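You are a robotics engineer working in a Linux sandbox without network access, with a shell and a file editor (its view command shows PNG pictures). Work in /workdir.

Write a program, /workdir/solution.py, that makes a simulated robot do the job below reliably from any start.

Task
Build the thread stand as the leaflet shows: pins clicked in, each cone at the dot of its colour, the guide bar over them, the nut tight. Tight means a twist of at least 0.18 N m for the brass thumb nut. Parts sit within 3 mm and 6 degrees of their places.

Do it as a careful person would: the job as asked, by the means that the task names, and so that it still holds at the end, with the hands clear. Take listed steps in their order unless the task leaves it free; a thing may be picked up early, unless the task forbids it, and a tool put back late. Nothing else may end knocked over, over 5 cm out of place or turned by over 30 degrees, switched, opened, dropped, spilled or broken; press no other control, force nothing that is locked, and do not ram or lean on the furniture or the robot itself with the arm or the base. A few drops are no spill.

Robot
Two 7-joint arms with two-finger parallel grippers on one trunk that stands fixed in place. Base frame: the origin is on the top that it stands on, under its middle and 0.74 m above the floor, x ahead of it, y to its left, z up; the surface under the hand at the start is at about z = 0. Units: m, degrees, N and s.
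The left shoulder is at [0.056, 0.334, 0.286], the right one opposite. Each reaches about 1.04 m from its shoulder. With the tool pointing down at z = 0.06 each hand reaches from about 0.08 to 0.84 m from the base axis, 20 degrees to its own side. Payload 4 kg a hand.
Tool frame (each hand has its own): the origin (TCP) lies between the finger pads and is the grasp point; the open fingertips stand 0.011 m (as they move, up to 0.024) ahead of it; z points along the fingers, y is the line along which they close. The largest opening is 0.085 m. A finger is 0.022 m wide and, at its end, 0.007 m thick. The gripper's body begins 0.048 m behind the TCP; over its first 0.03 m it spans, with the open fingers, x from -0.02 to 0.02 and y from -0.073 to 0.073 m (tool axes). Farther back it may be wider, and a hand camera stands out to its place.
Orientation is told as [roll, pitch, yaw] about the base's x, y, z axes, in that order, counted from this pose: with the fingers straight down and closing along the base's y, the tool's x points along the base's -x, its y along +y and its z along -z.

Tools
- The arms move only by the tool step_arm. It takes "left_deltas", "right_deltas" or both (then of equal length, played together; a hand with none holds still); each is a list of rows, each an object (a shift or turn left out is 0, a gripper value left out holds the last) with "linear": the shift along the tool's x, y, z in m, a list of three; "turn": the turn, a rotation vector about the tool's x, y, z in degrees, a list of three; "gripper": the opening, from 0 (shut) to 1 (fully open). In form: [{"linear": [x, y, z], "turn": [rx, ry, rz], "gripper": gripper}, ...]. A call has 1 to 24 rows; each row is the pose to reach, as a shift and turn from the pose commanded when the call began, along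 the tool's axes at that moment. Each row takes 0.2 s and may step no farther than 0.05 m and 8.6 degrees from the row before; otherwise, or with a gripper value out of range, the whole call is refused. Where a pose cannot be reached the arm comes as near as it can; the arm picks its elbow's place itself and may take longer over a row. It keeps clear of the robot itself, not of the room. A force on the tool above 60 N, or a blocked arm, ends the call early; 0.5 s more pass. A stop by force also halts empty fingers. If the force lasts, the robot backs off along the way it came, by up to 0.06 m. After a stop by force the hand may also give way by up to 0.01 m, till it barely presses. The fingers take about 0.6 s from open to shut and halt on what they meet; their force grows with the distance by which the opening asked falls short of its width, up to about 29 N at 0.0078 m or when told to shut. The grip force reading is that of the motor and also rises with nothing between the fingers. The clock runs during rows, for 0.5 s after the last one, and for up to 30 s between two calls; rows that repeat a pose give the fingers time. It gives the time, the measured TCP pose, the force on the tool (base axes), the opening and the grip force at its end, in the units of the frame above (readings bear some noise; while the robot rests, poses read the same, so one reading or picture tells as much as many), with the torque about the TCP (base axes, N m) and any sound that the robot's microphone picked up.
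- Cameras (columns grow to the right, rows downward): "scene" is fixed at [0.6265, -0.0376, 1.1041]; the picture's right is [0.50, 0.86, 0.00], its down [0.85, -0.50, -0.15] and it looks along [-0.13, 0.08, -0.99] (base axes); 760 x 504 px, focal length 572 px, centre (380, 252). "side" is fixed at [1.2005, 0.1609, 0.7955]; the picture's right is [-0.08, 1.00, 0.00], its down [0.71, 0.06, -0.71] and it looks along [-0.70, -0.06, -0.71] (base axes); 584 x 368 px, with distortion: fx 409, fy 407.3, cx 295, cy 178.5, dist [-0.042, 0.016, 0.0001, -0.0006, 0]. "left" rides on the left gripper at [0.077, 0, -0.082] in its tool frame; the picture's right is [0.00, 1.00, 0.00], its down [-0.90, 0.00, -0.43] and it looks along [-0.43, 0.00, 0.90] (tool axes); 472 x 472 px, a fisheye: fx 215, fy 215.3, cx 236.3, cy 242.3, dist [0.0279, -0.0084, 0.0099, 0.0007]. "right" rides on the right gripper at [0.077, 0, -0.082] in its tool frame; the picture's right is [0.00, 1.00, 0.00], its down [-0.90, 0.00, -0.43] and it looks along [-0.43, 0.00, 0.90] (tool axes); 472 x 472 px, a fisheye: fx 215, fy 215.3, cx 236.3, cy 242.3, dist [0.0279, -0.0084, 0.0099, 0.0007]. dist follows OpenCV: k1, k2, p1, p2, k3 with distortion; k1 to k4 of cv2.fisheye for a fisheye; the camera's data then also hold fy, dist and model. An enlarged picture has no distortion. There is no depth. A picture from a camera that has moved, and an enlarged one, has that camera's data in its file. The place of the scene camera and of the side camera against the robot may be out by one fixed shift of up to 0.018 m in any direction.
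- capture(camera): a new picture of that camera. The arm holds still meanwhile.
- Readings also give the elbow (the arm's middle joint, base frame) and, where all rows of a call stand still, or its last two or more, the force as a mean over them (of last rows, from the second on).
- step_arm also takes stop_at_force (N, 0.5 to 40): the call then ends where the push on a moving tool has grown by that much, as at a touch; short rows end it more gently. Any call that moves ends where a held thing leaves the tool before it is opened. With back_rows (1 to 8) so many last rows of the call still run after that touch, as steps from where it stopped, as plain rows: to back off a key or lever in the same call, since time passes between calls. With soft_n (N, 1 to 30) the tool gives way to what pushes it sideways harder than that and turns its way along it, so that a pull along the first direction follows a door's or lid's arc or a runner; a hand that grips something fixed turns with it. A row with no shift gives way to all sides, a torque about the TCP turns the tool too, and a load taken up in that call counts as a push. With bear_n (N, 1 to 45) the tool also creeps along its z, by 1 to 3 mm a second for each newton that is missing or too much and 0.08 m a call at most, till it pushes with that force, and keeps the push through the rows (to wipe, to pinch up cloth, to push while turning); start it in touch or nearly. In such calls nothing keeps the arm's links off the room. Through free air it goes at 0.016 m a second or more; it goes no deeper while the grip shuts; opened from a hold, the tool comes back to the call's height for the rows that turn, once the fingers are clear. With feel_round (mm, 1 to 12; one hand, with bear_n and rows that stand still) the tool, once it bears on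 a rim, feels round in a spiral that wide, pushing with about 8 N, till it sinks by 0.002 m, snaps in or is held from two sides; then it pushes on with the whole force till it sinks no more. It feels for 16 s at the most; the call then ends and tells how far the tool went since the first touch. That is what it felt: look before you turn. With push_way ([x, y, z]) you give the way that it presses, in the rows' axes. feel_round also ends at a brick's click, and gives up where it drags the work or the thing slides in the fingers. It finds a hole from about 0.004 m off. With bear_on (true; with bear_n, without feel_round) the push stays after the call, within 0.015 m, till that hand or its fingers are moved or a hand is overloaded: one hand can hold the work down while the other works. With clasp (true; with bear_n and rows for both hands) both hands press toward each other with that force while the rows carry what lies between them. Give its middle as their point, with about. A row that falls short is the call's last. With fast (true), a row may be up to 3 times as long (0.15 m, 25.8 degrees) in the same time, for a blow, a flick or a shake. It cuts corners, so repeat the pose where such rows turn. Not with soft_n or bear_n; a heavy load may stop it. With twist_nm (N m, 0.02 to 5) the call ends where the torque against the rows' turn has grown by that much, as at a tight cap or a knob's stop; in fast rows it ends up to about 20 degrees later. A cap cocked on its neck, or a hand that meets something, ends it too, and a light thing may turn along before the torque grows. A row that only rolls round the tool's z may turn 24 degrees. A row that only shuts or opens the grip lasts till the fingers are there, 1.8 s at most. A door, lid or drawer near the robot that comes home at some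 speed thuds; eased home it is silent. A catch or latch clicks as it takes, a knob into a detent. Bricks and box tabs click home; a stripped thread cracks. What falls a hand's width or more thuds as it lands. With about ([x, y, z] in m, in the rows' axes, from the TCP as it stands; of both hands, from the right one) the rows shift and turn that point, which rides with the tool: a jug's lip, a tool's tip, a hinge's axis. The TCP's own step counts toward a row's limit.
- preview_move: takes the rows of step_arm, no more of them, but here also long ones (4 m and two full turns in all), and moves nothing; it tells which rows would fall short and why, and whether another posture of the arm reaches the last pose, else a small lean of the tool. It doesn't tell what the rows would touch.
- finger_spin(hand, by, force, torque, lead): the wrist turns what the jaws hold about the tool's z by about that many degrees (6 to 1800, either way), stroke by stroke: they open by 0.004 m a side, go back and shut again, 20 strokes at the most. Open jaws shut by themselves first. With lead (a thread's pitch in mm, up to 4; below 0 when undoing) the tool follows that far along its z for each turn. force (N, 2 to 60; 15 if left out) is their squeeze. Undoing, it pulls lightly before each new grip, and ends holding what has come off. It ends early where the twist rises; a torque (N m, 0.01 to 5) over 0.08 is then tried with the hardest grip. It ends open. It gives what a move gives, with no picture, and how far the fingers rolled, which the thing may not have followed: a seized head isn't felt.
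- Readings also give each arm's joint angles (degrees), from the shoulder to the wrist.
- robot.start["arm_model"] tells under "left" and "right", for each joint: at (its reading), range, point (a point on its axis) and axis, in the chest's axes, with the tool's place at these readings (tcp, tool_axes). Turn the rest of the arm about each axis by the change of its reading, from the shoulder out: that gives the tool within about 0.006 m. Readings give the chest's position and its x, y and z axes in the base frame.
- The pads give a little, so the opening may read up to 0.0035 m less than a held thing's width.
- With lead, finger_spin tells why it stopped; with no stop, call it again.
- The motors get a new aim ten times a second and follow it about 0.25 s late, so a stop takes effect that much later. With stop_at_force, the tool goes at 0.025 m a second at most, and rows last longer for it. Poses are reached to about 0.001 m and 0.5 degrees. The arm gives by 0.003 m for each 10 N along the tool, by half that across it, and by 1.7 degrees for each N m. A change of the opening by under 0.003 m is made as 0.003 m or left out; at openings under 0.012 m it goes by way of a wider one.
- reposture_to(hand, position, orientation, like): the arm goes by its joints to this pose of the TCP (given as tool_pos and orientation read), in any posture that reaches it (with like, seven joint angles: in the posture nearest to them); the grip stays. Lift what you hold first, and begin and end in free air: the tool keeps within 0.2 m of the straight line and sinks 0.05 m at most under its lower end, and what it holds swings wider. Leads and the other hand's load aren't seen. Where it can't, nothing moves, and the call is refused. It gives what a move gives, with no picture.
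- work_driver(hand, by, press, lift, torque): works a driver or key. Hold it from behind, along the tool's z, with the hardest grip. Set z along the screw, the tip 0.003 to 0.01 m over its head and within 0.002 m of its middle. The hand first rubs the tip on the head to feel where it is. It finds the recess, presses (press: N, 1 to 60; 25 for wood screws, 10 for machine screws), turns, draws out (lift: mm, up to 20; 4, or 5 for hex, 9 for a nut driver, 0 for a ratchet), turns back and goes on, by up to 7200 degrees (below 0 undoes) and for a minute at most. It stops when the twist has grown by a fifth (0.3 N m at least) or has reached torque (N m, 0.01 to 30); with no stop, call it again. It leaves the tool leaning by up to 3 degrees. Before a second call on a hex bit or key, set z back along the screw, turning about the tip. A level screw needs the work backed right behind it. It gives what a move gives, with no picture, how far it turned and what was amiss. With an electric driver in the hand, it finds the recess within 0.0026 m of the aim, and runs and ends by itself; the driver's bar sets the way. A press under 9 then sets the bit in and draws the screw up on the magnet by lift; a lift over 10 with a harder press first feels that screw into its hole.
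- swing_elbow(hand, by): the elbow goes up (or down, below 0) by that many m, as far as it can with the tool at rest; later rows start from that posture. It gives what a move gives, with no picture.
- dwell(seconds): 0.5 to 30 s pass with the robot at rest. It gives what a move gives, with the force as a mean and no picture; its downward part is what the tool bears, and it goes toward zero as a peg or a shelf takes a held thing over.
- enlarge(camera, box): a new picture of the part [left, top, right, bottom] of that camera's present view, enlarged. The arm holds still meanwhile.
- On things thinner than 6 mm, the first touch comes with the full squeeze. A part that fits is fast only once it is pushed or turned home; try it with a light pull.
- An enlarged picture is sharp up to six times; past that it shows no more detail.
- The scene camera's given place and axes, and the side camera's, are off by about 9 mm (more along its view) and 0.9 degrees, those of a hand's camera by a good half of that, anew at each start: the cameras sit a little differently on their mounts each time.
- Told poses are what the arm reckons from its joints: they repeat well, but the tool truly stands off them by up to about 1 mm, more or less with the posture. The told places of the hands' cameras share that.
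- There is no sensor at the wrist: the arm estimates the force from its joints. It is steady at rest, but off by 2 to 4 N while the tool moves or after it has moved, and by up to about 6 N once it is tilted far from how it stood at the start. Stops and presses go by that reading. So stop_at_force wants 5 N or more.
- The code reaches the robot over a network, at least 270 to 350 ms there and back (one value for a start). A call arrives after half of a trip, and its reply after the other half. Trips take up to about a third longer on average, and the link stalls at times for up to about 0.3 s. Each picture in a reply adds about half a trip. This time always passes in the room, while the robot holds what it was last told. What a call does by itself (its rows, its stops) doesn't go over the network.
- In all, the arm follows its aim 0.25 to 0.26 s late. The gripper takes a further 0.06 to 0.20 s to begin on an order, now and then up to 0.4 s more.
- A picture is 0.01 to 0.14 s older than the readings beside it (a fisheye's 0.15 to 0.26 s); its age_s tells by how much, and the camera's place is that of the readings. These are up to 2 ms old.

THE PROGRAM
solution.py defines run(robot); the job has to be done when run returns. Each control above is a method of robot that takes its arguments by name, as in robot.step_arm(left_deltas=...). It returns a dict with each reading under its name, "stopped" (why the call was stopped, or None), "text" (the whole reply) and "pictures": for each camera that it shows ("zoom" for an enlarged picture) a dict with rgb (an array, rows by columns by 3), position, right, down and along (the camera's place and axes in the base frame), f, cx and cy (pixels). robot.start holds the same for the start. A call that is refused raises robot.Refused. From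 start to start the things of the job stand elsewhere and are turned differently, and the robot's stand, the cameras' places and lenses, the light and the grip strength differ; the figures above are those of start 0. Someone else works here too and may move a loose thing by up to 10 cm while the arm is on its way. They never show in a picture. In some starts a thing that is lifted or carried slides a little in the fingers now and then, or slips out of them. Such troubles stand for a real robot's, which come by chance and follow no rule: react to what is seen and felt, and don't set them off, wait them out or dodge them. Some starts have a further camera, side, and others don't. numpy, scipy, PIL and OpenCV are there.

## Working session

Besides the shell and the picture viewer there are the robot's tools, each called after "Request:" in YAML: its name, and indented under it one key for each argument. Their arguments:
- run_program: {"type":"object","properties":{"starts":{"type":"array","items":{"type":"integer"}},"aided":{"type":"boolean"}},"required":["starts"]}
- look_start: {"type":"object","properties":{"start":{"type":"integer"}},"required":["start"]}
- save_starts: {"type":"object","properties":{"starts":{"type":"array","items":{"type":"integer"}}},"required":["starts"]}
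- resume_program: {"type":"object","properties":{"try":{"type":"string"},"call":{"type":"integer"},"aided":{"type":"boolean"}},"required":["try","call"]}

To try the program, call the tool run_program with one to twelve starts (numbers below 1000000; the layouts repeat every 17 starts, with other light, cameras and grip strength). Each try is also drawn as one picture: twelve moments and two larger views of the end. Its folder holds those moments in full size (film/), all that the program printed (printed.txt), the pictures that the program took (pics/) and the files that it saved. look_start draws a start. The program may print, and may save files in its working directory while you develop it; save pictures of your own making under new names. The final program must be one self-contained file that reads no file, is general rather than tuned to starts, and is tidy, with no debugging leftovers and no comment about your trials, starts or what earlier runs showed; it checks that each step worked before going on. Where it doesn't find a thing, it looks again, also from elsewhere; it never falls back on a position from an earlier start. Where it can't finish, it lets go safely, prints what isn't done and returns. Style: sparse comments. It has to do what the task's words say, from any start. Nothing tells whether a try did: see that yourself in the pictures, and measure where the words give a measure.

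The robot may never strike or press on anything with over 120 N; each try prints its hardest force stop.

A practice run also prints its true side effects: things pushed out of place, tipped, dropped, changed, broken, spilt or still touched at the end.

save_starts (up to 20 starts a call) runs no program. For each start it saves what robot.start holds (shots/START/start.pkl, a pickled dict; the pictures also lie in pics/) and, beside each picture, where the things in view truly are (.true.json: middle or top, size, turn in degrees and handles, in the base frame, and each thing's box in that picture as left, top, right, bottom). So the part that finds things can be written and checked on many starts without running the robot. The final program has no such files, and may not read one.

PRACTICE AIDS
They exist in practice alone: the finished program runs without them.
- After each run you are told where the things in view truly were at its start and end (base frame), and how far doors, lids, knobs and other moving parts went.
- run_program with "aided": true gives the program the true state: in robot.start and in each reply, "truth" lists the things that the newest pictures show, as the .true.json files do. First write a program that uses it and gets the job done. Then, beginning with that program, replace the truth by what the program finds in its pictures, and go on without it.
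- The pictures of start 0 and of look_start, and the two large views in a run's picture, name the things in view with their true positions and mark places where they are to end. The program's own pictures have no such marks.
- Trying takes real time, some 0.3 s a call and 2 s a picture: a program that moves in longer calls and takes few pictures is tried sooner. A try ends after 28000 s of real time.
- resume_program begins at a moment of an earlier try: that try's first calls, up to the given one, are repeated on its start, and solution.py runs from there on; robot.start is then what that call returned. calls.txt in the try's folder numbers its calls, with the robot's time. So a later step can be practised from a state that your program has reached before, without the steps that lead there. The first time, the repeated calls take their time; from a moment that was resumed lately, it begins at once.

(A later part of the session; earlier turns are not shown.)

Request:
run_program:
  starts: [20,1,4,6,9]

```text
start 20: the program ran to its end; ended at 297 s after 127 calls; force stops 0; side effects: none; picture: runs/026_start20/film.png
truly, at the start (base frame, m): thread stand base middle [0.402, 0.132, 0.024], turned -108.0 degrees; cone holder middle [0.558, 0.017, 0.025], turned 90.0 degrees; red thread cone middle [0.65, 0.493, 0.053], turned -15.0 degrees; cone holder middle [0.491, 0.476, 0.025], turned 52.0 degrees; yellow thread cone middle [0.419, 0.39, 0.053], turned -100.0 degrees; cone holder middle [0.759, 0.406, 0.025], turned 77.0 degrees; blue thread cone middle [0.539, 0.3, 0.053], turned 125.0 degrees; square mast middle [0.319, -0.063, 0.127], turned 61.0 degrees; thread guide bar middle [0.137, -0.038, 0.019], turned 54.0 degrees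; spool pin middle [0.248, -0.192, 0.051], turned 61.0 degrees; spool pin middle [0.271, -0.151, 0.051], turned 61.0 degrees; spool pin middle [0.294, -0.11, 0.051], turned 61.0 degrees; brass thumb nut middle [0.439, -0.047, 0.008], turned -108.0 degrees; black thread cone middle [0.612, 0.35, 0.053], turned 45.0 degrees; thread stand leaflet middle [0.292, 0.5, 0.133], turned 45.0 degrees; pin block middle [0.284, -0.126, 0.013], turned 61.0 degrees
truly, at the end (base frame, m): thread stand base middle [0.402, 0.132, 0.024], turned -108.0 degrees; cone holder middle [0.558, 0.017, 0.025], turned 90.0 degrees; red thread cone middle [0.65, 0.493, 0.053], turned -15.0 degrees; cone holder middle [0.491, 0.476, 0.025], turned 52.0 degrees; yellow thread cone middle [0.419, 0.39, 0.053], turned -100.0 degrees; cone holder middle [0.759, 0.406, 0.025], turned 77.0 degrees; blue thread cone middle [0.539, 0.3, 0.053], turned 125.0 degrees; square mast middle [0.319, -0.063, 0.127], turned 61.0 degrees; thread guide bar middle [0.137, -0.038, 0.019], turned 54.0 degrees; spool pin middle [0.388, 0.154, 0.065], turned 55.0 degrees; spool pin middle [0.271, -0.151, 0.051], turned 61.0 degrees; spool pin middle [0.294, -0.109, 0.051], turned 61.0 degrees; brass thumb nut middle [0.439, -0.047, 0.008], turned -108.0 degrees; thread stand leaflet middle [0.287, 0.507, 0.133], turned 45.0 degrees
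Trouble with the pin: the pin slipped out of the fingers.
Trouble with the pin: the pin is not in its seat.
Trouble with the pin: the hand met something on its way down to the pin.
Trouble with the pin: the right arm has no clear route.
Trouble with the pin: the right arm has no clear route.
Trouble with the pin: the right arm has no clear route.
Trouble with the pin: the right arm has no clear route.
Trouble with the pin: step_arm was refused: row 1 steps farther than a row can; nothing moved.
Not finished: the pin could not be fitted.
Not done: pin, pin, pin, cone holder, cone holder, cone holder, red cone, yellow cone, blue cone, mast, guide bar, nut

start 1: the program ran to its end; ended at 515 s after 233 calls; force stops 0; side effects: none; picture: runs/026_start1/film.png
truly, at the start (base frame, m): thread stand base middle [0.389, 0.134, 0.024], turned 84.0 degrees; cone holder middle [0.463, 0.331, 0.025], turned 140.0 degrees; red thread cone middle [0.74, 0.349, 0.053], turned 170.0 degrees; cone holder middle [0.637, 0.154, 0.025], turned -40.0 degrees; yellow thread cone middle [0.518, 0.406, 0.053], turned 102.0 degrees; cone holder middle [0.766, 0.234, 0.025], turned -13.0 degrees; blue thread cone middle [0.552, 0.233, 0.053], turned 32.0 degrees; square mast middle [0.377, -0.115, 0.127], turned 49.0 degrees; thread guide bar middle [0.228, -0.069, 0.019], turned 63.0 degrees; spool pin middle [0.281, -0.226, 0.051], turned 49.0 degrees; spool pin middle [0.311, -0.191, 0.051], turned 49.0 degrees; spool pin middle [0.342, -0.155, 0.051], turned 49.0 degrees; brass thumb nut middle [0.45, -0.043, 0.008], turned 149.0 degrees; pin block middle [0.33, -0.169, 0.013], turned 49.0 degrees; wooden rest middle [0.235, -0.073, 0.007], turned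 63.0 degrees; black thread cone middle [0.647, 0.315, 0.053], turned 45.0 degrees
truly, at the end (base frame, m): thread stand base middle [0.389, 0.134, 0.024], turned 84.0 degrees; cone holder middle [0.463, 0.331, 0.025], turned 140.0 degrees; red thread cone middle [0.74, 0.349, 0.053], turned 170.0 degrees; cone holder middle [0.637, 0.154, 0.025], turned -40.0 degrees; yellow thread cone middle [0.518, 0.406, 0.053], turned 102.0 degrees; cone holder middle [0.766, 0.234, 0.025], turned -13.0 degrees; blue thread cone middle [0.552, 0.233, 0.053], turned 32.0 degrees; square mast middle [0.377, -0.115, 0.127], turned 49.0 degrees; thread guide bar middle [0.228, -0.069, 0.019], turned 63.0 degrees; spool pin middle [0.4, 0.054, 0.051], turned -135.0 degrees; spool pin middle [0.398, 0.124, 0.065], turned -134.0 degrees; spool pin middle [0.342, -0.155, 0.051], turned 49.0 degrees; brass thumb nut middle [0.45, -0.043, 0.008], turned 149.0 degrees; thread stand leaflet middle [0.363, 0.568, 0.133], turned 46.0 degrees
Trouble with the pin: the pin slipped out of the fingers.
Trouble with the pin: the pin slipped out of the fingers.
Trouble with the pin: the pin could not be made out.
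Trouble with the pin: the hand met something on its way down to the pin.
Trouble with the pin: the pin could not be made out.
Trouble with the pin: the hand met something on its way down to the pin.
Trouble with the pin: the hand met something on its way down to the pin.
Trouble with the pin: the pin is out of reach.
Trouble with the pin: the pin is out of reach.
Not finished: the pin could not be fitted.
Not done: pin, pin, cone holder, cone holder, cone holder, red cone, yellow cone, blue cone, mast, guide bar, nut

start 4: the program ran to its end; ended at 291 s after 133 calls; force stops 0; side effects: none; picture: runs/026_start4/film.png
truly, at the start (base frame, m): thread stand base middle [0.342, 0.156, 0.024], turned 164.0 degrees; cone holder middle [0.683, 0.293, 0.025], turned 162.0 degrees; red thread cone middle [0.757, 0.418, 0.053], turned 63.0 degrees; cone holder middle [0.729, 0.215, 0.025], turned 37.0 degrees; yellow thread cone middle [0.496, 0.428, 0.053], turned -68.0 degrees; cone holder middle [0.609, 0.459, 0.025], turned 171.0 degrees; blue thread cone middle [0.578, 0.183, 0.053], turned -15.0 degrees; square mast middle [0.379, -0.077, 0.127], turned 48.0 degrees; thread guide bar middle [0.195, -0.04, 0.019], turned 32.0 degrees; spool pin middle [0.28, -0.186, 0.051], turned 48.0 degrees; spool pin middle [0.312, -0.151, 0.051], turned 48.0 degrees; spool pin middle [0.343, -0.116, 0.051], turned 48.0 degrees; brass thumb nut middle [0.556, 0.076, 0.008], turned 129.0 degrees; black thread cone middle [0.612, 0.35, 0.053], turned 45.0 degrees; pin block middle [0.33, -0.13, 0.013], turned 48.0 degrees; thread stand leaflet middle [0.423, 0.589, 0.133], turned 49.0 degrees
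truly, at the end (base frame, m): thread stand base middle [0.342, 0.156, 0.024], turned 164.0 degrees; cone holder middle [0.683, 0.293, 0.025], turned 162.0 degrees; red thread cone middle [0.757, 0.418, 0.053], turned 63.0 degrees; cone holder middle [0.729, 0.215, 0.025], turned 37.0 degrees; yellow thread cone middle [0.496, 0.428, 0.053], turned -68.0 degrees; cone holder middle [0.609, 0.459, 0.025], turned 171.0 degrees; blue thread cone middle [0.578, 0.183, 0.053], turned -15.0 degrees; square mast middle [0.379, -0.077, 0.127], turned 47.0 degrees; thread guide bar middle [0.195, -0.04, 0.019], turned 32.0 degrees; spool pin middle [0.28, -0.186, 0.051], turned 44.0 degrees; spool pin middle [0.311, -0.151, 0.051], turned 47.0 degrees; spool pin middle [0.343, -0.116, 0.051], turned 48.0 degrees; brass thumb nut middle [0.556, 0.076, 0.008], turned 129.0 degrees; thread stand leaflet middle [0.346, 0.662, 0.133], turned 44.0 degrees
Trouble with the pin: the pin slipped out of the fingers.
Trouble with the pin: the hand met something on its way down to the pin.
Trouble with the pin: the hand met something on its way down to the pin.
Trouble with the pin: the hand met something on its way down to the pin.
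Trouble with the pin: the fingers did not close on the pin.
Trouble with the pin: the fingers did not close on the pin.
Trouble with the pin: the fingers did not close on the pin.
Trouble with the pin: the pin is out of reach.
Not finished: the pin could not be fitted.
Not done: pin, pin, pin, cone holder, cone holder, cone holder, red cone, yellow cone, blue cone, mast, guide bar, nut

start 6: the program ran to its end; ended at 133 s after 51 calls; force stops 0; side effects: none; picture: runs/026_start6/film.png
truly, at the start (base frame, m): thread stand base middle [0.485, 0.149, 0.024], turned 129.0 degrees; cone holder middle [0.671, 0.247, 0.025], turned -25.0 degrees; red thread cone middle [0.777, 0.444, 0.053], turned 160.0 degrees; cone holder middle [0.618, 0.493, 0.025], turned 4.0 degrees; yellow thread cone middle [0.487, 0.403, 0.053], turned 73.0 degrees; cone holder middle [0.83, 0.332, 0.025], turned 12.0 degrees; blue thread cone middle [0.563, 0.267, 0.053], turned 61.0 degrees; square mast middle [0.356, -0.091, 0.127], turned 37.0 degrees; thread guide bar middle [0.259, 0.071, 0.019], turned 65.0 degrees; spool pin middle [0.239, -0.18, 0.051], turned 37.0 degrees; spool pin middle [0.276, -0.151, 0.051], turned 37.0 degrees; spool pin middle [0.314, -0.123, 0.051], turned 37.0 degrees; brass thumb nut middle [0.442, -0.01, 0.008], turned -6.0 degrees; thread stand leaflet middle [0.356, 0.523, 0.133], turned 47.0 degrees; pin block middle [0.299, -0.134, 0.013], turned 37.0 degrees; wooden rest middle [0.266, 0.068, 0.007], turned 65.0 degrees
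truly, at the end (base frame, m): thread stand base middle [0.485, 0.149, 0.024], turned 129.0 degrees; cone holder middle [0.671, 0.247, 0.025], turned -25.0 degrees; red thread cone middle [0.777, 0.444, 0.053], turned 160.0 degrees; cone holder middle [0.618, 0.493, 0.025], turned 4.0 degrees; yellow thread cone middle [0.487, 0.403, 0.053], turned 73.0 degrees; cone holder middle [0.83, 0.332, 0.025], turned 12.0 degrees; blue thread cone middle [0.563, 0.267, 0.053], turned 61.0 degrees; square mast middle [0.356, -0.091, 0.127], turned 37.0 degrees; thread guide bar middle [0.259, 0.071, 0.019], turned 65.0 degrees; spool pin middle [0.428, -0.101, 0.005], turned -153.0 degrees; spool pin middle [0.276, -0.151, 0.051], turned 37.0 degrees; spool pin middle [0.314, -0.123, 0.051], turned 37.0 degrees; brass thumb nut middle [0.442, -0.01, 0.008], turned -6.0 degrees; thread stand leaflet middle [0.356, 0.523, 0.133], turned 47.0 degrees
Trouble with the pin: the pin slipped out of the fingers.
Trouble with the pin: the pin is out of reach.
Trouble with the pin: the pin is out of reach.
Trouble with the pin: the pin is out of reach.
Trouble with the pin: the pin is out of reach.
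Trouble with the pin: the pin is out of reach.
Trouble with the pin: the pin is out of reach.
Trouble with the pin: the pin is out of reach.
Not finished: the pin could not be fitted.
Not done: pin, pin, pin, cone holder, cone holder, cone holder, red cone, yellow cone, blue cone, mast, guide bar, nut

start 9: the program ran to its end; ended at 170 s after 82 calls; force stops 0; side effects: none; picture: runs/026_start9/film.png
truly, at the start (base frame, m): thread stand base middle [0.398, 0.223, 0.024], turned -63.0 degrees; cone holder middle [0.545, 0.07, 0.025], turned -19.0 degrees; red thread cone middle [0.758, 0.435, 0.053], turned 50.0 degrees; cone holder middle [0.595, 0.156, 0.025], turned -8.0 degrees; yellow thread cone middle [0.585, 0.444, 0.053], turned 149.0 degrees; cone holder middle [0.781, 0.308, 0.025], turned -15.0 degrees; blue thread cone middle [0.555, 0.285, 0.053], turned -38.0 degrees; square mast middle [0.339, -0.048, 0.127], turned 37.0 degrees; thread guide bar middle [0.194, 0.079, 0.019], turned 53.0 degrees; spool pin middle [0.222, -0.136, 0.051], turned 37.0 degrees; spool pin middle [0.259, -0.108, 0.051], turned 37.0 degrees; spool pin middle [0.297, -0.08, 0.051], turned 37.0 degrees; brass thumb nut middle [0.51, -0.001, 0.008], turned -35.0 degrees; pin block middle [0.282, -0.091, 0.013], turned 37.0 degrees; wooden rest middle [0.2, 0.074, 0.007], turned 53.0 degrees; black thread cone middle [0.612, 0.35, 0.053], turned 45.0 degrees
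truly, at the end (base frame, m): thread stand base middle [0.398, 0.223, 0.024], turned -63.0 degrees; cone holder middle [0.545, 0.07, 0.025], turned -19.0 degrees; red thread cone middle [0.758, 0.435, 0.053], turned 50.0 degrees; cone holder middle [0.595, 0.156, 0.025], turned -8.0 degrees; yellow thread cone middle [0.585, 0.444, 0.053], turned 149.0 degrees; cone holder middle [0.781, 0.308, 0.025], turned -15.0 degrees; blue thread cone middle [0.555, 0.285, 0.053], turned -38.0 degrees; square mast middle [0.339, -0.048, 0.127], turned 37.0 degrees; thread guide bar middle [0.194, 0.079, 0.019], turned 53.0 degrees; spool pin middle [0.316, 0.178, 0.045], turned 51.0 degrees; spool pin middle [0.259, -0.108, 0.051], turned 37.0 degrees; spool pin middle [0.297, -0.08, 0.051], turned 37.0 degrees; brass thumb nut middle [0.51, -0.001, 0.008], turned -35.0 degrees; thread stand leaflet middle [0.339, 0.622, 0.133], turned 31.0 degrees
Trouble with the pin: the pin slipped out of the fingers.
Trouble with the pin: the hand met something on its way down to the pin.
Trouble with the pin: the hand met something on its way down to the pin.
Trouble with the pin: the hand met something on its way down to the pin.
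Trouble with the pin: the hand met something on its way down to the pin.
Trouble with the pin: the pin is out of reach.
Trouble with the pin: the pin is out of reach.
Trouble with the pin: the pin is out of reach.
Not finished: the pin could not be fitted.
Not done: pin, pin, pin, cone holder, cone holder, cone holder, red cone, yellow cone, blue cone, mast, guide bar, nut
```

```bash
cd /workdir && cp -r src tmp/src_026 && ls && wc -l src/*.py dev/* && cat dev/mk.sh dev/sm.sh dev/lg.sh dev/res.sh dev/x7.py dev/sub.py
```

```text
__pycache__
dev
pics
runs
shots
solution.py
src
start0
tmp
   182 src/a_geom.py
   179 src/b_parts.py
   297 src/c_vision.py
   223 src/d_arm.py
   295 src/e_cell.py
   608 src/f_job.py
    28 dev/core0.py
    81 dev/core1.py
    24 dev/data.py
   116 dev/debug.py
    22 dev/leaf.py
     3 dev/lg.sh
     2 dev/mk.sh
    15 dev/mont.py
     8 dev/off.py
    23 dev/pk.py
    11 dev/res.sh
     3 dev/sm.sh
     3 dev/sub.py
    31 dev/vis0.py
    46 dev/x1.py
   100 dev/x2.py
    20 dev/x3.py
    14 dev/x4.py
    14 dev/x5.py
    36 dev/x6.py
    23 dev/x7.py
  2407 total
#!/bin/bash
cd /workdir; cat src/[a-z]_*.py > solution.py; for f in "$@"; do cat dev/$f.py >> solution.py; done; python3 -m py_compile solution.py
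#!/bin/bash
# summary of a batch: sm.sh 023
cd /workdir; for d in $(ls -d runs/$1_* | sort -t t -k3 -n); do echo "## $d $(grep -c '== mount' $d/log.txt) mounts; $(tail -1 $d/log.txt | cut -c1-10); $(grep errors $d/log.txt | tail -1 | cut -d' ' -f5-)"; grep -h '!!\|-> seek\|-> click\|-> put\|calibrate right\|SLID\|UNSEEN\|heard: [^s]\|left the\|state not' $d/log.txt | sed -E 's/ q( -?[0-9]+){7}//; s/  +/ /g' | cut -c1-${2:-220}; done
#!/bin/bash
# usage: lg.sh run from to   (compact call log)
awk -v a=$2 -v b=$3 '{n=($1=="c")?$2:$1} n+0>=a && n+0<=b' /workdir/runs/$1/log.txt | sed -E 's/ q( -?[0-9]+){7}//; s/step_arm/s/; s/stop_at_force/saf/; s/, /,/g; s/  +/ /g' | cut -c1-${4:-200}
#!/bin/bash
# usage: res.sh run call [extra dev files]
cd /workdir; r=$1; c=$2; shift 2; dev/mk.sh debug "$@"
cat >> solution.py <<EOT

_Job = Job
def Job(robot):
    job = load_state('/workdir/runs/$r/state$(printf %04d $c).pkl', robot)
    if 'patch' in globals(): patch(job)
    return job
EOT
import random
DROPS = {PIN: 2, HOLDER: 1, CONE: 1, MAST: 1, BAR: 1, NUT: 1}
ARMED = [False]
_bring = Job.bring
def bring(self, step):
    random.seed(CALLS[0] + int(self.cell.base.pose.p[0] * 1e5))
    ARMED[0] = DROPS[step.thing.part] > 0 and not getattr(step, 'dropped', 0)
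    if ARMED[0]: DROPS[step.thing.part] -= 1; step.dropped = 1
    try: return _bring(self, step)
    finally: ARMED[0] = False
Job.bring = bring
_play7 = Arm.play
def play(self, poses, opening=None, **k):
    if ARMED[0] and self.held and len(poses) > 6:
        ARMED[0] = False
        n = random.randint(4, len(poses))
        _play7(self, poses[:n - 3])
        thing, self.held = self.held, None
        _play7(self, poses[n - 3:n], self.width + 0.012)
        thing.put(thing.pose, lost=True); note('FORCED DROP', thing, thing.middle / MM)
        raise Trouble(f"the {thing} slipped out of the fingers")
    return _play7(self, poses, opening, **k)
Arm.play = play
def sub(f, a, b):
    f={'A':'src/a_geom.py','B':'src/b_parts.py','C':'src/c_vision.py','D':'src/d_arm.py','E':'src/e_cell.py','J':'src/f_job.py'}.get(f,f)
    s=open(f).read(); assert s.count(a)==1, (f, a, s.count(a)); open(f,'w').write(s.replace(a,b))
```

```bash
cd /workdir && cat src/a_geom.py src/b_parts.py
```

```text
"""Builds the thread stand: pins, cone holders, cones, mast, guide bar, thumb nut."""
import itertools
import math
from contextlib import suppress

import cv2
import numpy as np
from scipy import ndimage
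from scipy.optimize import least_squares
from scipy.spatial import ConvexHull
from scipy.spatial.transform import Rotation

MM = 0.001
UP = np.array([0.0, 0.0, 1.0])
HANDS = ("left", "right")
TOOL_DOWN = np.diag([-1.0, 1.0, -1.0])


class Trouble(Exception):
    """A step did not work; it may be tried again."""


def wrap(angle, period=360.0):
    return (angle + period / 2) % period - period / 2


def unit(v):
    return v / (np.linalg.norm(v, axis=-1, keepdims=True) + 1e-12)


def heading(v):
    return math.degrees(math.atan2(v[1], v[0]))


def rot(axis, degrees):
    x, y, z = axis
    k = np.array([[0.0, -z, y], [z, 0.0, -x], [-y, x, 0.0]])
    a = math.radians(degrees)
    return np.eye(3) + math.sin(a) * k + (1 - math.cos(a)) * k @ k


def turn_of(matrix):
    return Rotation.from_matrix(matrix).as_rotvec(degrees=True)


class Pose:
    def __init__(self, p, R=None):
        self.p = np.array(p, float)
        self.R = np.eye(3) if R is None else np.array(R, float)

    def __mul__(self, other):
        return Pose(self.p + self.R @ other.p, self.R @ other.R)

    def __call__(self, points):
        return np.asarray(points, float) @ self.R.T + self.p

    def inv(self):
        return Pose(-self.R.T @ self.p, self.R.T)

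    def moved(self, shift):
        return Pose(self.p + shift, self.R)

    def raised(self, dz):
        return self.moved(UP * dz)

    def nudged(self, step):
        """Shifted and turned (radians) along its own axes."""
        return self * Pose(step[:3], Rotation.from_rotvec(step[3:6]).as_matrix())

    def spun(self, degrees, point):
        """Turned about the plumb line through a point."""
        turn = rot(UP, degrees)
        return Pose(point + turn @ (self.p - point), turn @ self.R)

    def toward(self, other, share):
        turn = Rotation.from_rotvec(turn_of(self.R.T @ other.R) * share, degrees=True)
        return Pose(self.p + (other.p - self.p) * share, self.R @ turn.as_matrix())

    def gap(self, other):
        return np.linalg.norm(self.p - other.p), np.linalg.norm(turn_of(self.R.T @ other.R))

    @property
    def yaw(self):
        return heading(self.R[:, 0])

    @property
    def tilt(self):
        return math.degrees(math.acos(np.clip(self.R[2, 2], -1, 1)))

    @property
    def lying(self):
        return self.tilt > 45


def scatter(pose, spans, steps):
    """Poses within the spans along (m) and about (degrees) a pose's axes, itself first."""
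    ranges = [sorted(np.arange(-round(span / step), round(span / step) + 1) * step, key=abs) for span, step in zip(spans, steps)]
    turns = Rotation.from_rotvec(list(itertools.product(*ranges[3:])), degrees=True).as_matrix()
    shifts = pose(list(itertools.product(*ranges[:3])))
    return [Pose(p, R) for R in pose.R @ turns for p in shifts]


def upright(p, yaw=0.0):
    return Pose(p, rot(UP, yaw))


def tool_pose(p, yaw, lean=0.0, roll=0.0):
    """Fingers down; a lean above 0 lifts the side with the camera."""
    return Pose(p, rot(UP, yaw) @ rot((1, 0, 0), roll) @ rot((0, 1, 0), lean) @ TOOL_DOWN)


def split(pose):
    """Yaw, lean and roll of a tool pose."""
    x, y, z = pose.R[2]
    return heading(pose.R[:, 1]) - 90, math.degrees(math.atan2(x, -z)), math.degrees(math.asin(y))


class Kinematics:
    """One arm's joints, for planning with the elbow up."""

    def __init__(self, start, hand):
        model = start["arm_model"][hand]
        chest = Pose(start["chest position"], np.array(start["chest axes"]).T)
        self.at = np.array(model["at"], float)
        self.low, self.high = np.array(model["range"], float).T
        self.points = chest(model["point"])
        self.axes = unit(np.array(model["axis"], float) @ chest.R.T)
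        self.tool = chest * Pose(model["tcp"], Rotation.from_matrix(np.array(model["tool_axes"]).T).as_matrix())
        self.shoulder = np.array([*self.points[0, :2], self.points[1, 2]])
        self.upper = np.linalg.norm(self.points[3] - self.points[1])
        self.fore = np.linalg.norm(self.points[5] - self.points[3])
        self.hand = np.linalg.norm(self.tool.p - self.points[5])
        self.home = np.array([0.0, 30.0, 0.0, 80.0, 0.0, 70.0, 0.0])

    def forward(self, q):
        R, t = np.eye(3), np.zeros(3)
        points, axes = np.empty((7, 3)), np.empty((7, 3))
        for i in range(7):
            points[i], axes[i] = R @ self.points[i] + t, R @ self.axes[i]
            turn = rot(axes[i], q[i] - self.at[i])
            R, t = turn @ R, turn @ (t - points[i]) + points[i]
        return Pose(t, R) * self.tool, points, axes

    def forearms(self, poses):
        """Points along the forearm for each tool pose."""
        wrists = np.array([pose.p - pose.R[:, 2] * self.hand for pose in poses])
        way = unit(wrists - self.shoulder)
        reach = np.linalg.norm(wrists - self.shoulder, axis=1, keepdims=True)
        along = (self.upper ** 2 - self.fore ** 2 + reach ** 2) / (2 * reach)
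        rise = np.sqrt(np.maximum(self.upper ** 2 - along ** 2, 0))
        elbows = self.shoulder + way * along + unit(UP - way * way[:, 2:]) * rise
        return np.stack([wrists + (elbows - wrists) * share for share in (0.15, 0.3, 0.5)], 1)

    def solve(self, pose):
        """Joint angles with the elbow up, or None where the pose is out of reach."""
        to_wrist = pose.p - pose.R[:, 2] * self.hand - self.shoulder
        reach = np.linalg.norm(to_wrist)
        if not abs(self.upper - self.fore) + 0.02 < reach < self.upper + self.fore - 0.004:
            return None
        q = self.home.copy()
        _, points, axes = self.forward(q)
        q[0] = wrap(heading(to_wrist) - heading(np.cross(axes[1], UP))) * np.sign(axes[0, 2])
        q[3] = math.degrees(math.acos((reach ** 2 - self.upper ** 2 - self.fore ** 2) / (2 * self.upper * self.fore)))
        q[1] = math.degrees(math.acos(to_wrist[2] / reach) - math.asin(self.fore * math.sin(math.radians(q[3])) / reach))
        _, points, axes = self.forward(q)
        fore, z = unit(points[5] - points[3]), pose.R[:, 2]
        bend = math.degrees(math.acos(np.clip(fore @ z, -1, 1)))
        q[5] = bend
        q[4] = self._angle(axes[4], self.forward(q)[0].R[:, 2], z)
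        now, _, axes = self.forward(q)
        q[6] = self._angle(axes[6], now.R[:, 0], pose.R[:, 0])
        return q

    @staticmethod
    def _angle(axis, a, b):
        return math.degrees(math.atan2(axis @ np.cross(a, b), a @ b - (a @ axis) * (b @ axis)))

    def margin(self, q):
        """Degrees to the nearest joint limit or stretched elbow."""
        if q is None:
            return -99.0
        return min((q - self.low).min(), (self.high - q).min(), q[3] - 15, q[5] - 5, 100 - abs(q[4]))


# Shapes of the parts, given in mm with z up from the part's foot. An edge is a row of
# point, tangent, polarity (+1: darker inside, -1: brighter inside, 0: either) and weight.

def circle(x, y, z, r, polarity=0, weight=1.0):
    a = np.linspace(0, 2 * np.pi, int(np.clip(5 * r, 20, 56)), endpoint=False)
    c, s, o = np.cos(a), np.sin(a), np.ones_like(a)
    return np.c_[(x + r * c) * MM, (y + r * s) * MM, z * MM * o, -s, c, 0 * o, polarity * o, weight * o]


def line(a, b, polarity=0, weight=1.0, count=None):
    a, b = np.array(a, float), np.array(b, float)
    count = count or int(np.clip(np.linalg.norm(b - a) / 5, 7, 36))
    t = np.linspace(0.15, 0.85, count)[:, None] if count <= 8 else (np.arange(count)[:, None] + 0.5) / count
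    return np.c_[(a + (b - a) * t) * MM, np.tile([*unit(b - a), polarity, weight], (count, 1))]


def outline(corners, z, polarity=0, weight=1.0):
    return np.vstack([line((*a, z), (*b, z), polarity, weight) for a, b in zip(corners, corners[1:] + corners[:1])])


def rectangle(x, y, z, hx, hy, polarity=0, weight=1.0):
    return outline([(x - hx, y - hy), (x + hx, y - hy), (x + hx, y + hy), (x - hx, y + hy)], z, polarity, weight)


class Part:
    """boxes: (x, y, half x, half y, z0, z1); rounds and flanks: (z0, z1, r0, r1) about the z axis;
    period: the turn after which it looks the same; tilts: those at which it comes to rest when dropped."""

    def __init__(self, name, top, edges, boxes=(), rounds=(), flanks=(), period=0, tilts=(0,)):
        self.name, self.top, self.period, self.tilts = name, top * MM, period, tilts
        self.edges = np.vstack(edges)
        self.boxes, self.rounds, self.flanks = (np.array(s, float) * MM for s in (boxes, rounds, flanks))
        self.radius = np.linalg.norm(self.edges[:, :2], axis=1).max()
        balls = []
        for z0, z1, r0, r1 in self.rounds:
            for t, a in itertools.product(np.linspace(0, 1, 2 + int((z1 - z0) / 0.02)), np.arange(8) * np.pi / 4):
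                r = r0 + (r1 - r0) * t
                balls.append((r * math.cos(a), r * math.sin(a), z0 + (z1 - z0) * t, 0))
            balls.append((0, 0, z0, 0))
        for x, y, hx, hy, z0, z1 in self.boxes:
            spans = ((x - hx, x + hx), (y - hy, y + hy), (z0, z1), (0, 0))
            balls += itertools.product(*({*np.linspace(a, b, 2 + int((b - a) / 0.02))} for a, b in spans))
        self.balls = np.array(balls)
        self.middle = (self.balls.min(0) + self.balls.max(0))[:3] / 2

    def resting(self, place, level=0.0, tilt=0.0):
        """Its pose on a level top, with its middle over a place."""
        pose = Pose([0, 0, 0], rot((0, 1, 0), tilt))
        return pose.moved([*(place[:2] - pose(self.middle)[:2]), level - pose(self.balls[:, :3])[:, 2].min()])

    def distance(self, points):
        x, y, z = np.moveaxis(points, -1, 0)
        nearest = np.full(x.shape, 9.0)
        gaps = [(abs(x - cx) - hx, abs(y - cy) - hy, abs(z - (z0 + z1) / 2) - (z1 - z0) / 2)
                for cx, cy, hx, hy, z0, z1 in self.boxes]
        gaps += [(np.hypot(x, y) - np.interp(z, (z0, z1), (r0, r1)), abs(z - (z0 + z1) / 2) - (z1 - z0) / 2)
                 for z0, z1, r0, r1 in self.rounds]
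        for gap in map(np.array, gaps):
            outside = np.sqrt((np.maximum(gap, 0) ** 2).sum(0))
            nearest = np.minimum(nearest, outside + np.minimum(gap.max(0), 0))
        return nearest

    def edges_from(self, eye):
        """The fixed edges and the outlines of the round flanks as seen from a point."""
        edges = [self.edges]
        for z0, z1, r0, r1 in self.flanks:
            cosine = (r0 + (r1 - r0) / (z1 - z0) * (eye[2] - z0)) / max(np.hypot(*eye[:2]), 1e-6)
            if abs(cosine) < 0.8:
                for a in math.atan2(eye[1], eye[0]) + math.acos(cosine) * np.array([1, -1]):
                    c, s = math.cos(a), math.sin(a)
                    ends = np.array([[r0 * c, r0 * s, z0], [r1 * c, r1 * s, z1]]) / MM
                    edges.append(line(*ends, count=18))
        return np.vstack(edges)


PLATE_TOP = 20 * MM
HOLES = [np.array([x, 0.0, 20.0]) * MM for x in (-78, 0, 78)]
DOTS = [np.array([x, -37.4, 20.3]) * MM for x in (-78, 0, 78)]
SOCKET = np.array([0.0, 65.0, 48.0]) * MM
PIN_SEATS = [np.array([x, 0.0, 6.0]) * MM for x in (-75, -28, 19)]
MAST_SEAT = np.array([72.0, 0.0, 4.0]) * MM
SHOULDER = 225 * MM
REST_TOP = 14 * MM

BASE = Part(
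    "base", 20,
    [circle(x, 0, 20, 5.2, 1) for x in (-78, 0, 78)] + [circle(x, -37.4, 20.3, 6) for x in (-78, 0, 78)]
    + [rectangle(0, 65, 48, 7.2, 7.2, 1), rectangle(0, 19.3, 20, 118, 67, 0, 0.15),
       rectangle(0, 19.3, 0, 118, 67, 0, 0.05)],
    boxes=[(0, 19.3, 118, 67, 0, 20), (0, 65, 13.7, 13.7, 20, 48)], period=360)
BLOCK = Part(
    "pin block", 26, [rectangle(0, 0, 26, 100, 35), rectangle(0, 0, 0, 100, 35, 0, 0.3)],
    boxes=[(0, 0, 100, 35, 0, 26)], period=180)
PIN = Part(
    "pin", 90, [circle(0, 0, 90, 4), circle(0, 0, 89, 5), circle(0, 0, 1, 5)],
    rounds=[(0, 89, 5, 5), (89, 90, 5, 4)], flanks=[(2, 86, 5, 5)], tilts=(90,))
HOLDER = Part(
    "cone holder", 50,
    [circle(0, 0, 50, 5.3, 1), circle(0, 0, 50, 12, 0, 0.3), circle(0, 0, 4.3, 19.6, 0, 0.3),
     circle(0, 0, 4.3, 26, 0, 0.6), circle(0, 0, -0.4, 26, 0, 0.6)],
    rounds=[(0, 4, 26, 26), (4, 46, 19.5, 14.3), (46, 50, 14.3, 12)], flanks=[(14, 44, 18.3, 14.55)],
    tilts=(0, 105.6))
CONE = Part(
    "cone", 105,
    [circle(0, 0, 105, 8.1, 1), circle(0, 0, 104.4, 11, 0, 0.3), circle(0, 0, 90, 19.8, 0, 0.4), circle(0, 0, 10, 29, 0, 0.4)],
    rounds=[(0, 10, 23, 22), (10, 90, 29, 19.8), (90, 105, 12.5, 11)], flanks=[(14, 86, 28.5, 20.3)],
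    tilts=(0, 96.6))
MAST = Part(
    "mast", 225,
    [rectangle(0, 0, 225, 7, 7), rectangle(0, 0, 1, 7, 7), circle(0, 0, 245, 1.8, 0, 0.3)]
    + [line((x, y, 2), (x, y, 222)) for x in (-7, 7) for y in (-7, 7)],
    boxes=[(0, 0, 7, 7, 0, 225), (0, 0, 4.5, 4.5, 225, 234)], rounds=[(234, 245, 3, 3)], flanks=[(235, 243, 3, 3)],
    period=90, tilts=(90,))
STUD = Part(
    "stud", 245, [circle(0, 0, 245, 1.8), circle(0, 0, 243.8, 3, 0, 0.5), circle(0, 0, 234.3, 3, 0, 0.5)],
    rounds=[(234, 243.8, 3, 3), (243.8, 245, 3, 1.8)], flanks=[(235, 243, 3, 3)])
BAR = Part(
    "guide bar", 10,
    [circle(x, -65, 10.3, r, p) for x in (-78, 0, 78) for r, p in ((5.2, -1), (2.5, 1))]
    + [rectangle(0, 0, 10, 4.7, 4.7, 0, 0.3),
       outline([(-88, -72), (88, -72), (88, -58), (12, -58), (12, 12), (-12, 12), (-12, -58), (-88, -58)], 10, 0, 0.3)],
    boxes=[(0, -65, 88, 7, 0, 10), (0, -23, 12, 35, 0, 10)], period=360)
NUT = Part(
    "nut", 15, [circle(0, 0, 15, 3.2, 1), circle(0, 0, 15, 13.8, 0, 0.5), circle(0, 0, 3.4, 13.7, 0, 0.2)],
    rounds=[(0, 3, 7, 7), (3, 15, 13.8, 13.8)], tilts=(0, 90))
RODS = (PIN, MAST)


class Thing:
    """A part at a place: loose, or fixed to the thing or hand that carries it."""

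    def __init__(self, part, pose, parent=None, colour=None):
        self.part, self.local, self.parent, self.colour = part, pose, parent, colour
        self.lost = False

    @property
    def pose(self):
        return self.parent.pose * self.local if self.parent else self.local

    def put(self, pose, parent=None, lost=False):
        self.parent, self.lost = parent, lost
        self.local = parent.pose.inv() * pose if parent else pose

    @property
    def middle(self):
        return self.pose(self.part.middle)

    @property
    def points(self):
        return self.pose(self.part.balls[:, :3])

    def distance(self, points):
        return self.part.distance(self.pose.inv()(points))

    def __str__(self):
        return f"{self.colour} {self.part.name}" if self.colour else self.part.name


def fingertip(opening):
    """How far the fingertips stand ahead of the TCP."""
    return 0.011 + math.sqrt(0.05715 ** 2 - (opening / 2 - 0.0057) ** 2) - 0.0437


def hand_balls(opening):
    """The hand as balls (x, y, z, radius) in the tool frame; the pads come first."""
    y, tip = opening / 2 / MM, fingertip(opening) / MM
    pads = [(x, y + 3.7, tip - z, 3.7) for x in (-7.5, 0, 7.5) for z in (3.5, 11, 18.5, 26, 33.5)]
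    side = [(x, y + 9, tip - z, 5.5) for x in (-6, 6) for z in (11, 20, 29)]
    for t in np.linspace(0, 1, 5):
        side += [(x, y + 22 + (38 - y) * t, (tip - 43) * (1 - t) - 82 * t, 9.5) for x in (-6, 6)]
        side += [(x, y + 10 + (3 - y) * t, (tip - 43) * (1 - t) - 76 * t, 9) for x in (-11, 11)]
    side += [(0, 14, -65, 20), (0, 34, -76, 18), (0, 14, -100, 27), (-41, 7, -88, 14), (-41, 7, -103, 14),
             (62, 32, -146, 18), (62, 10, -146, 18)]
    middle = [(0, 0, -z, r) for z, r in ((120, 39), (150, 39), (185, 40), (225, 44), (270, 48), (310, 50))]
    middle += [(73, 0, -95, 17), (87, 0, -92, 17), (50, 0, -110, 12)]
    mirror = np.array([1, -1, 1, 1])
    return np.vstack([pads, pads * mirror, side, side * mirror, middle]) * MM
```

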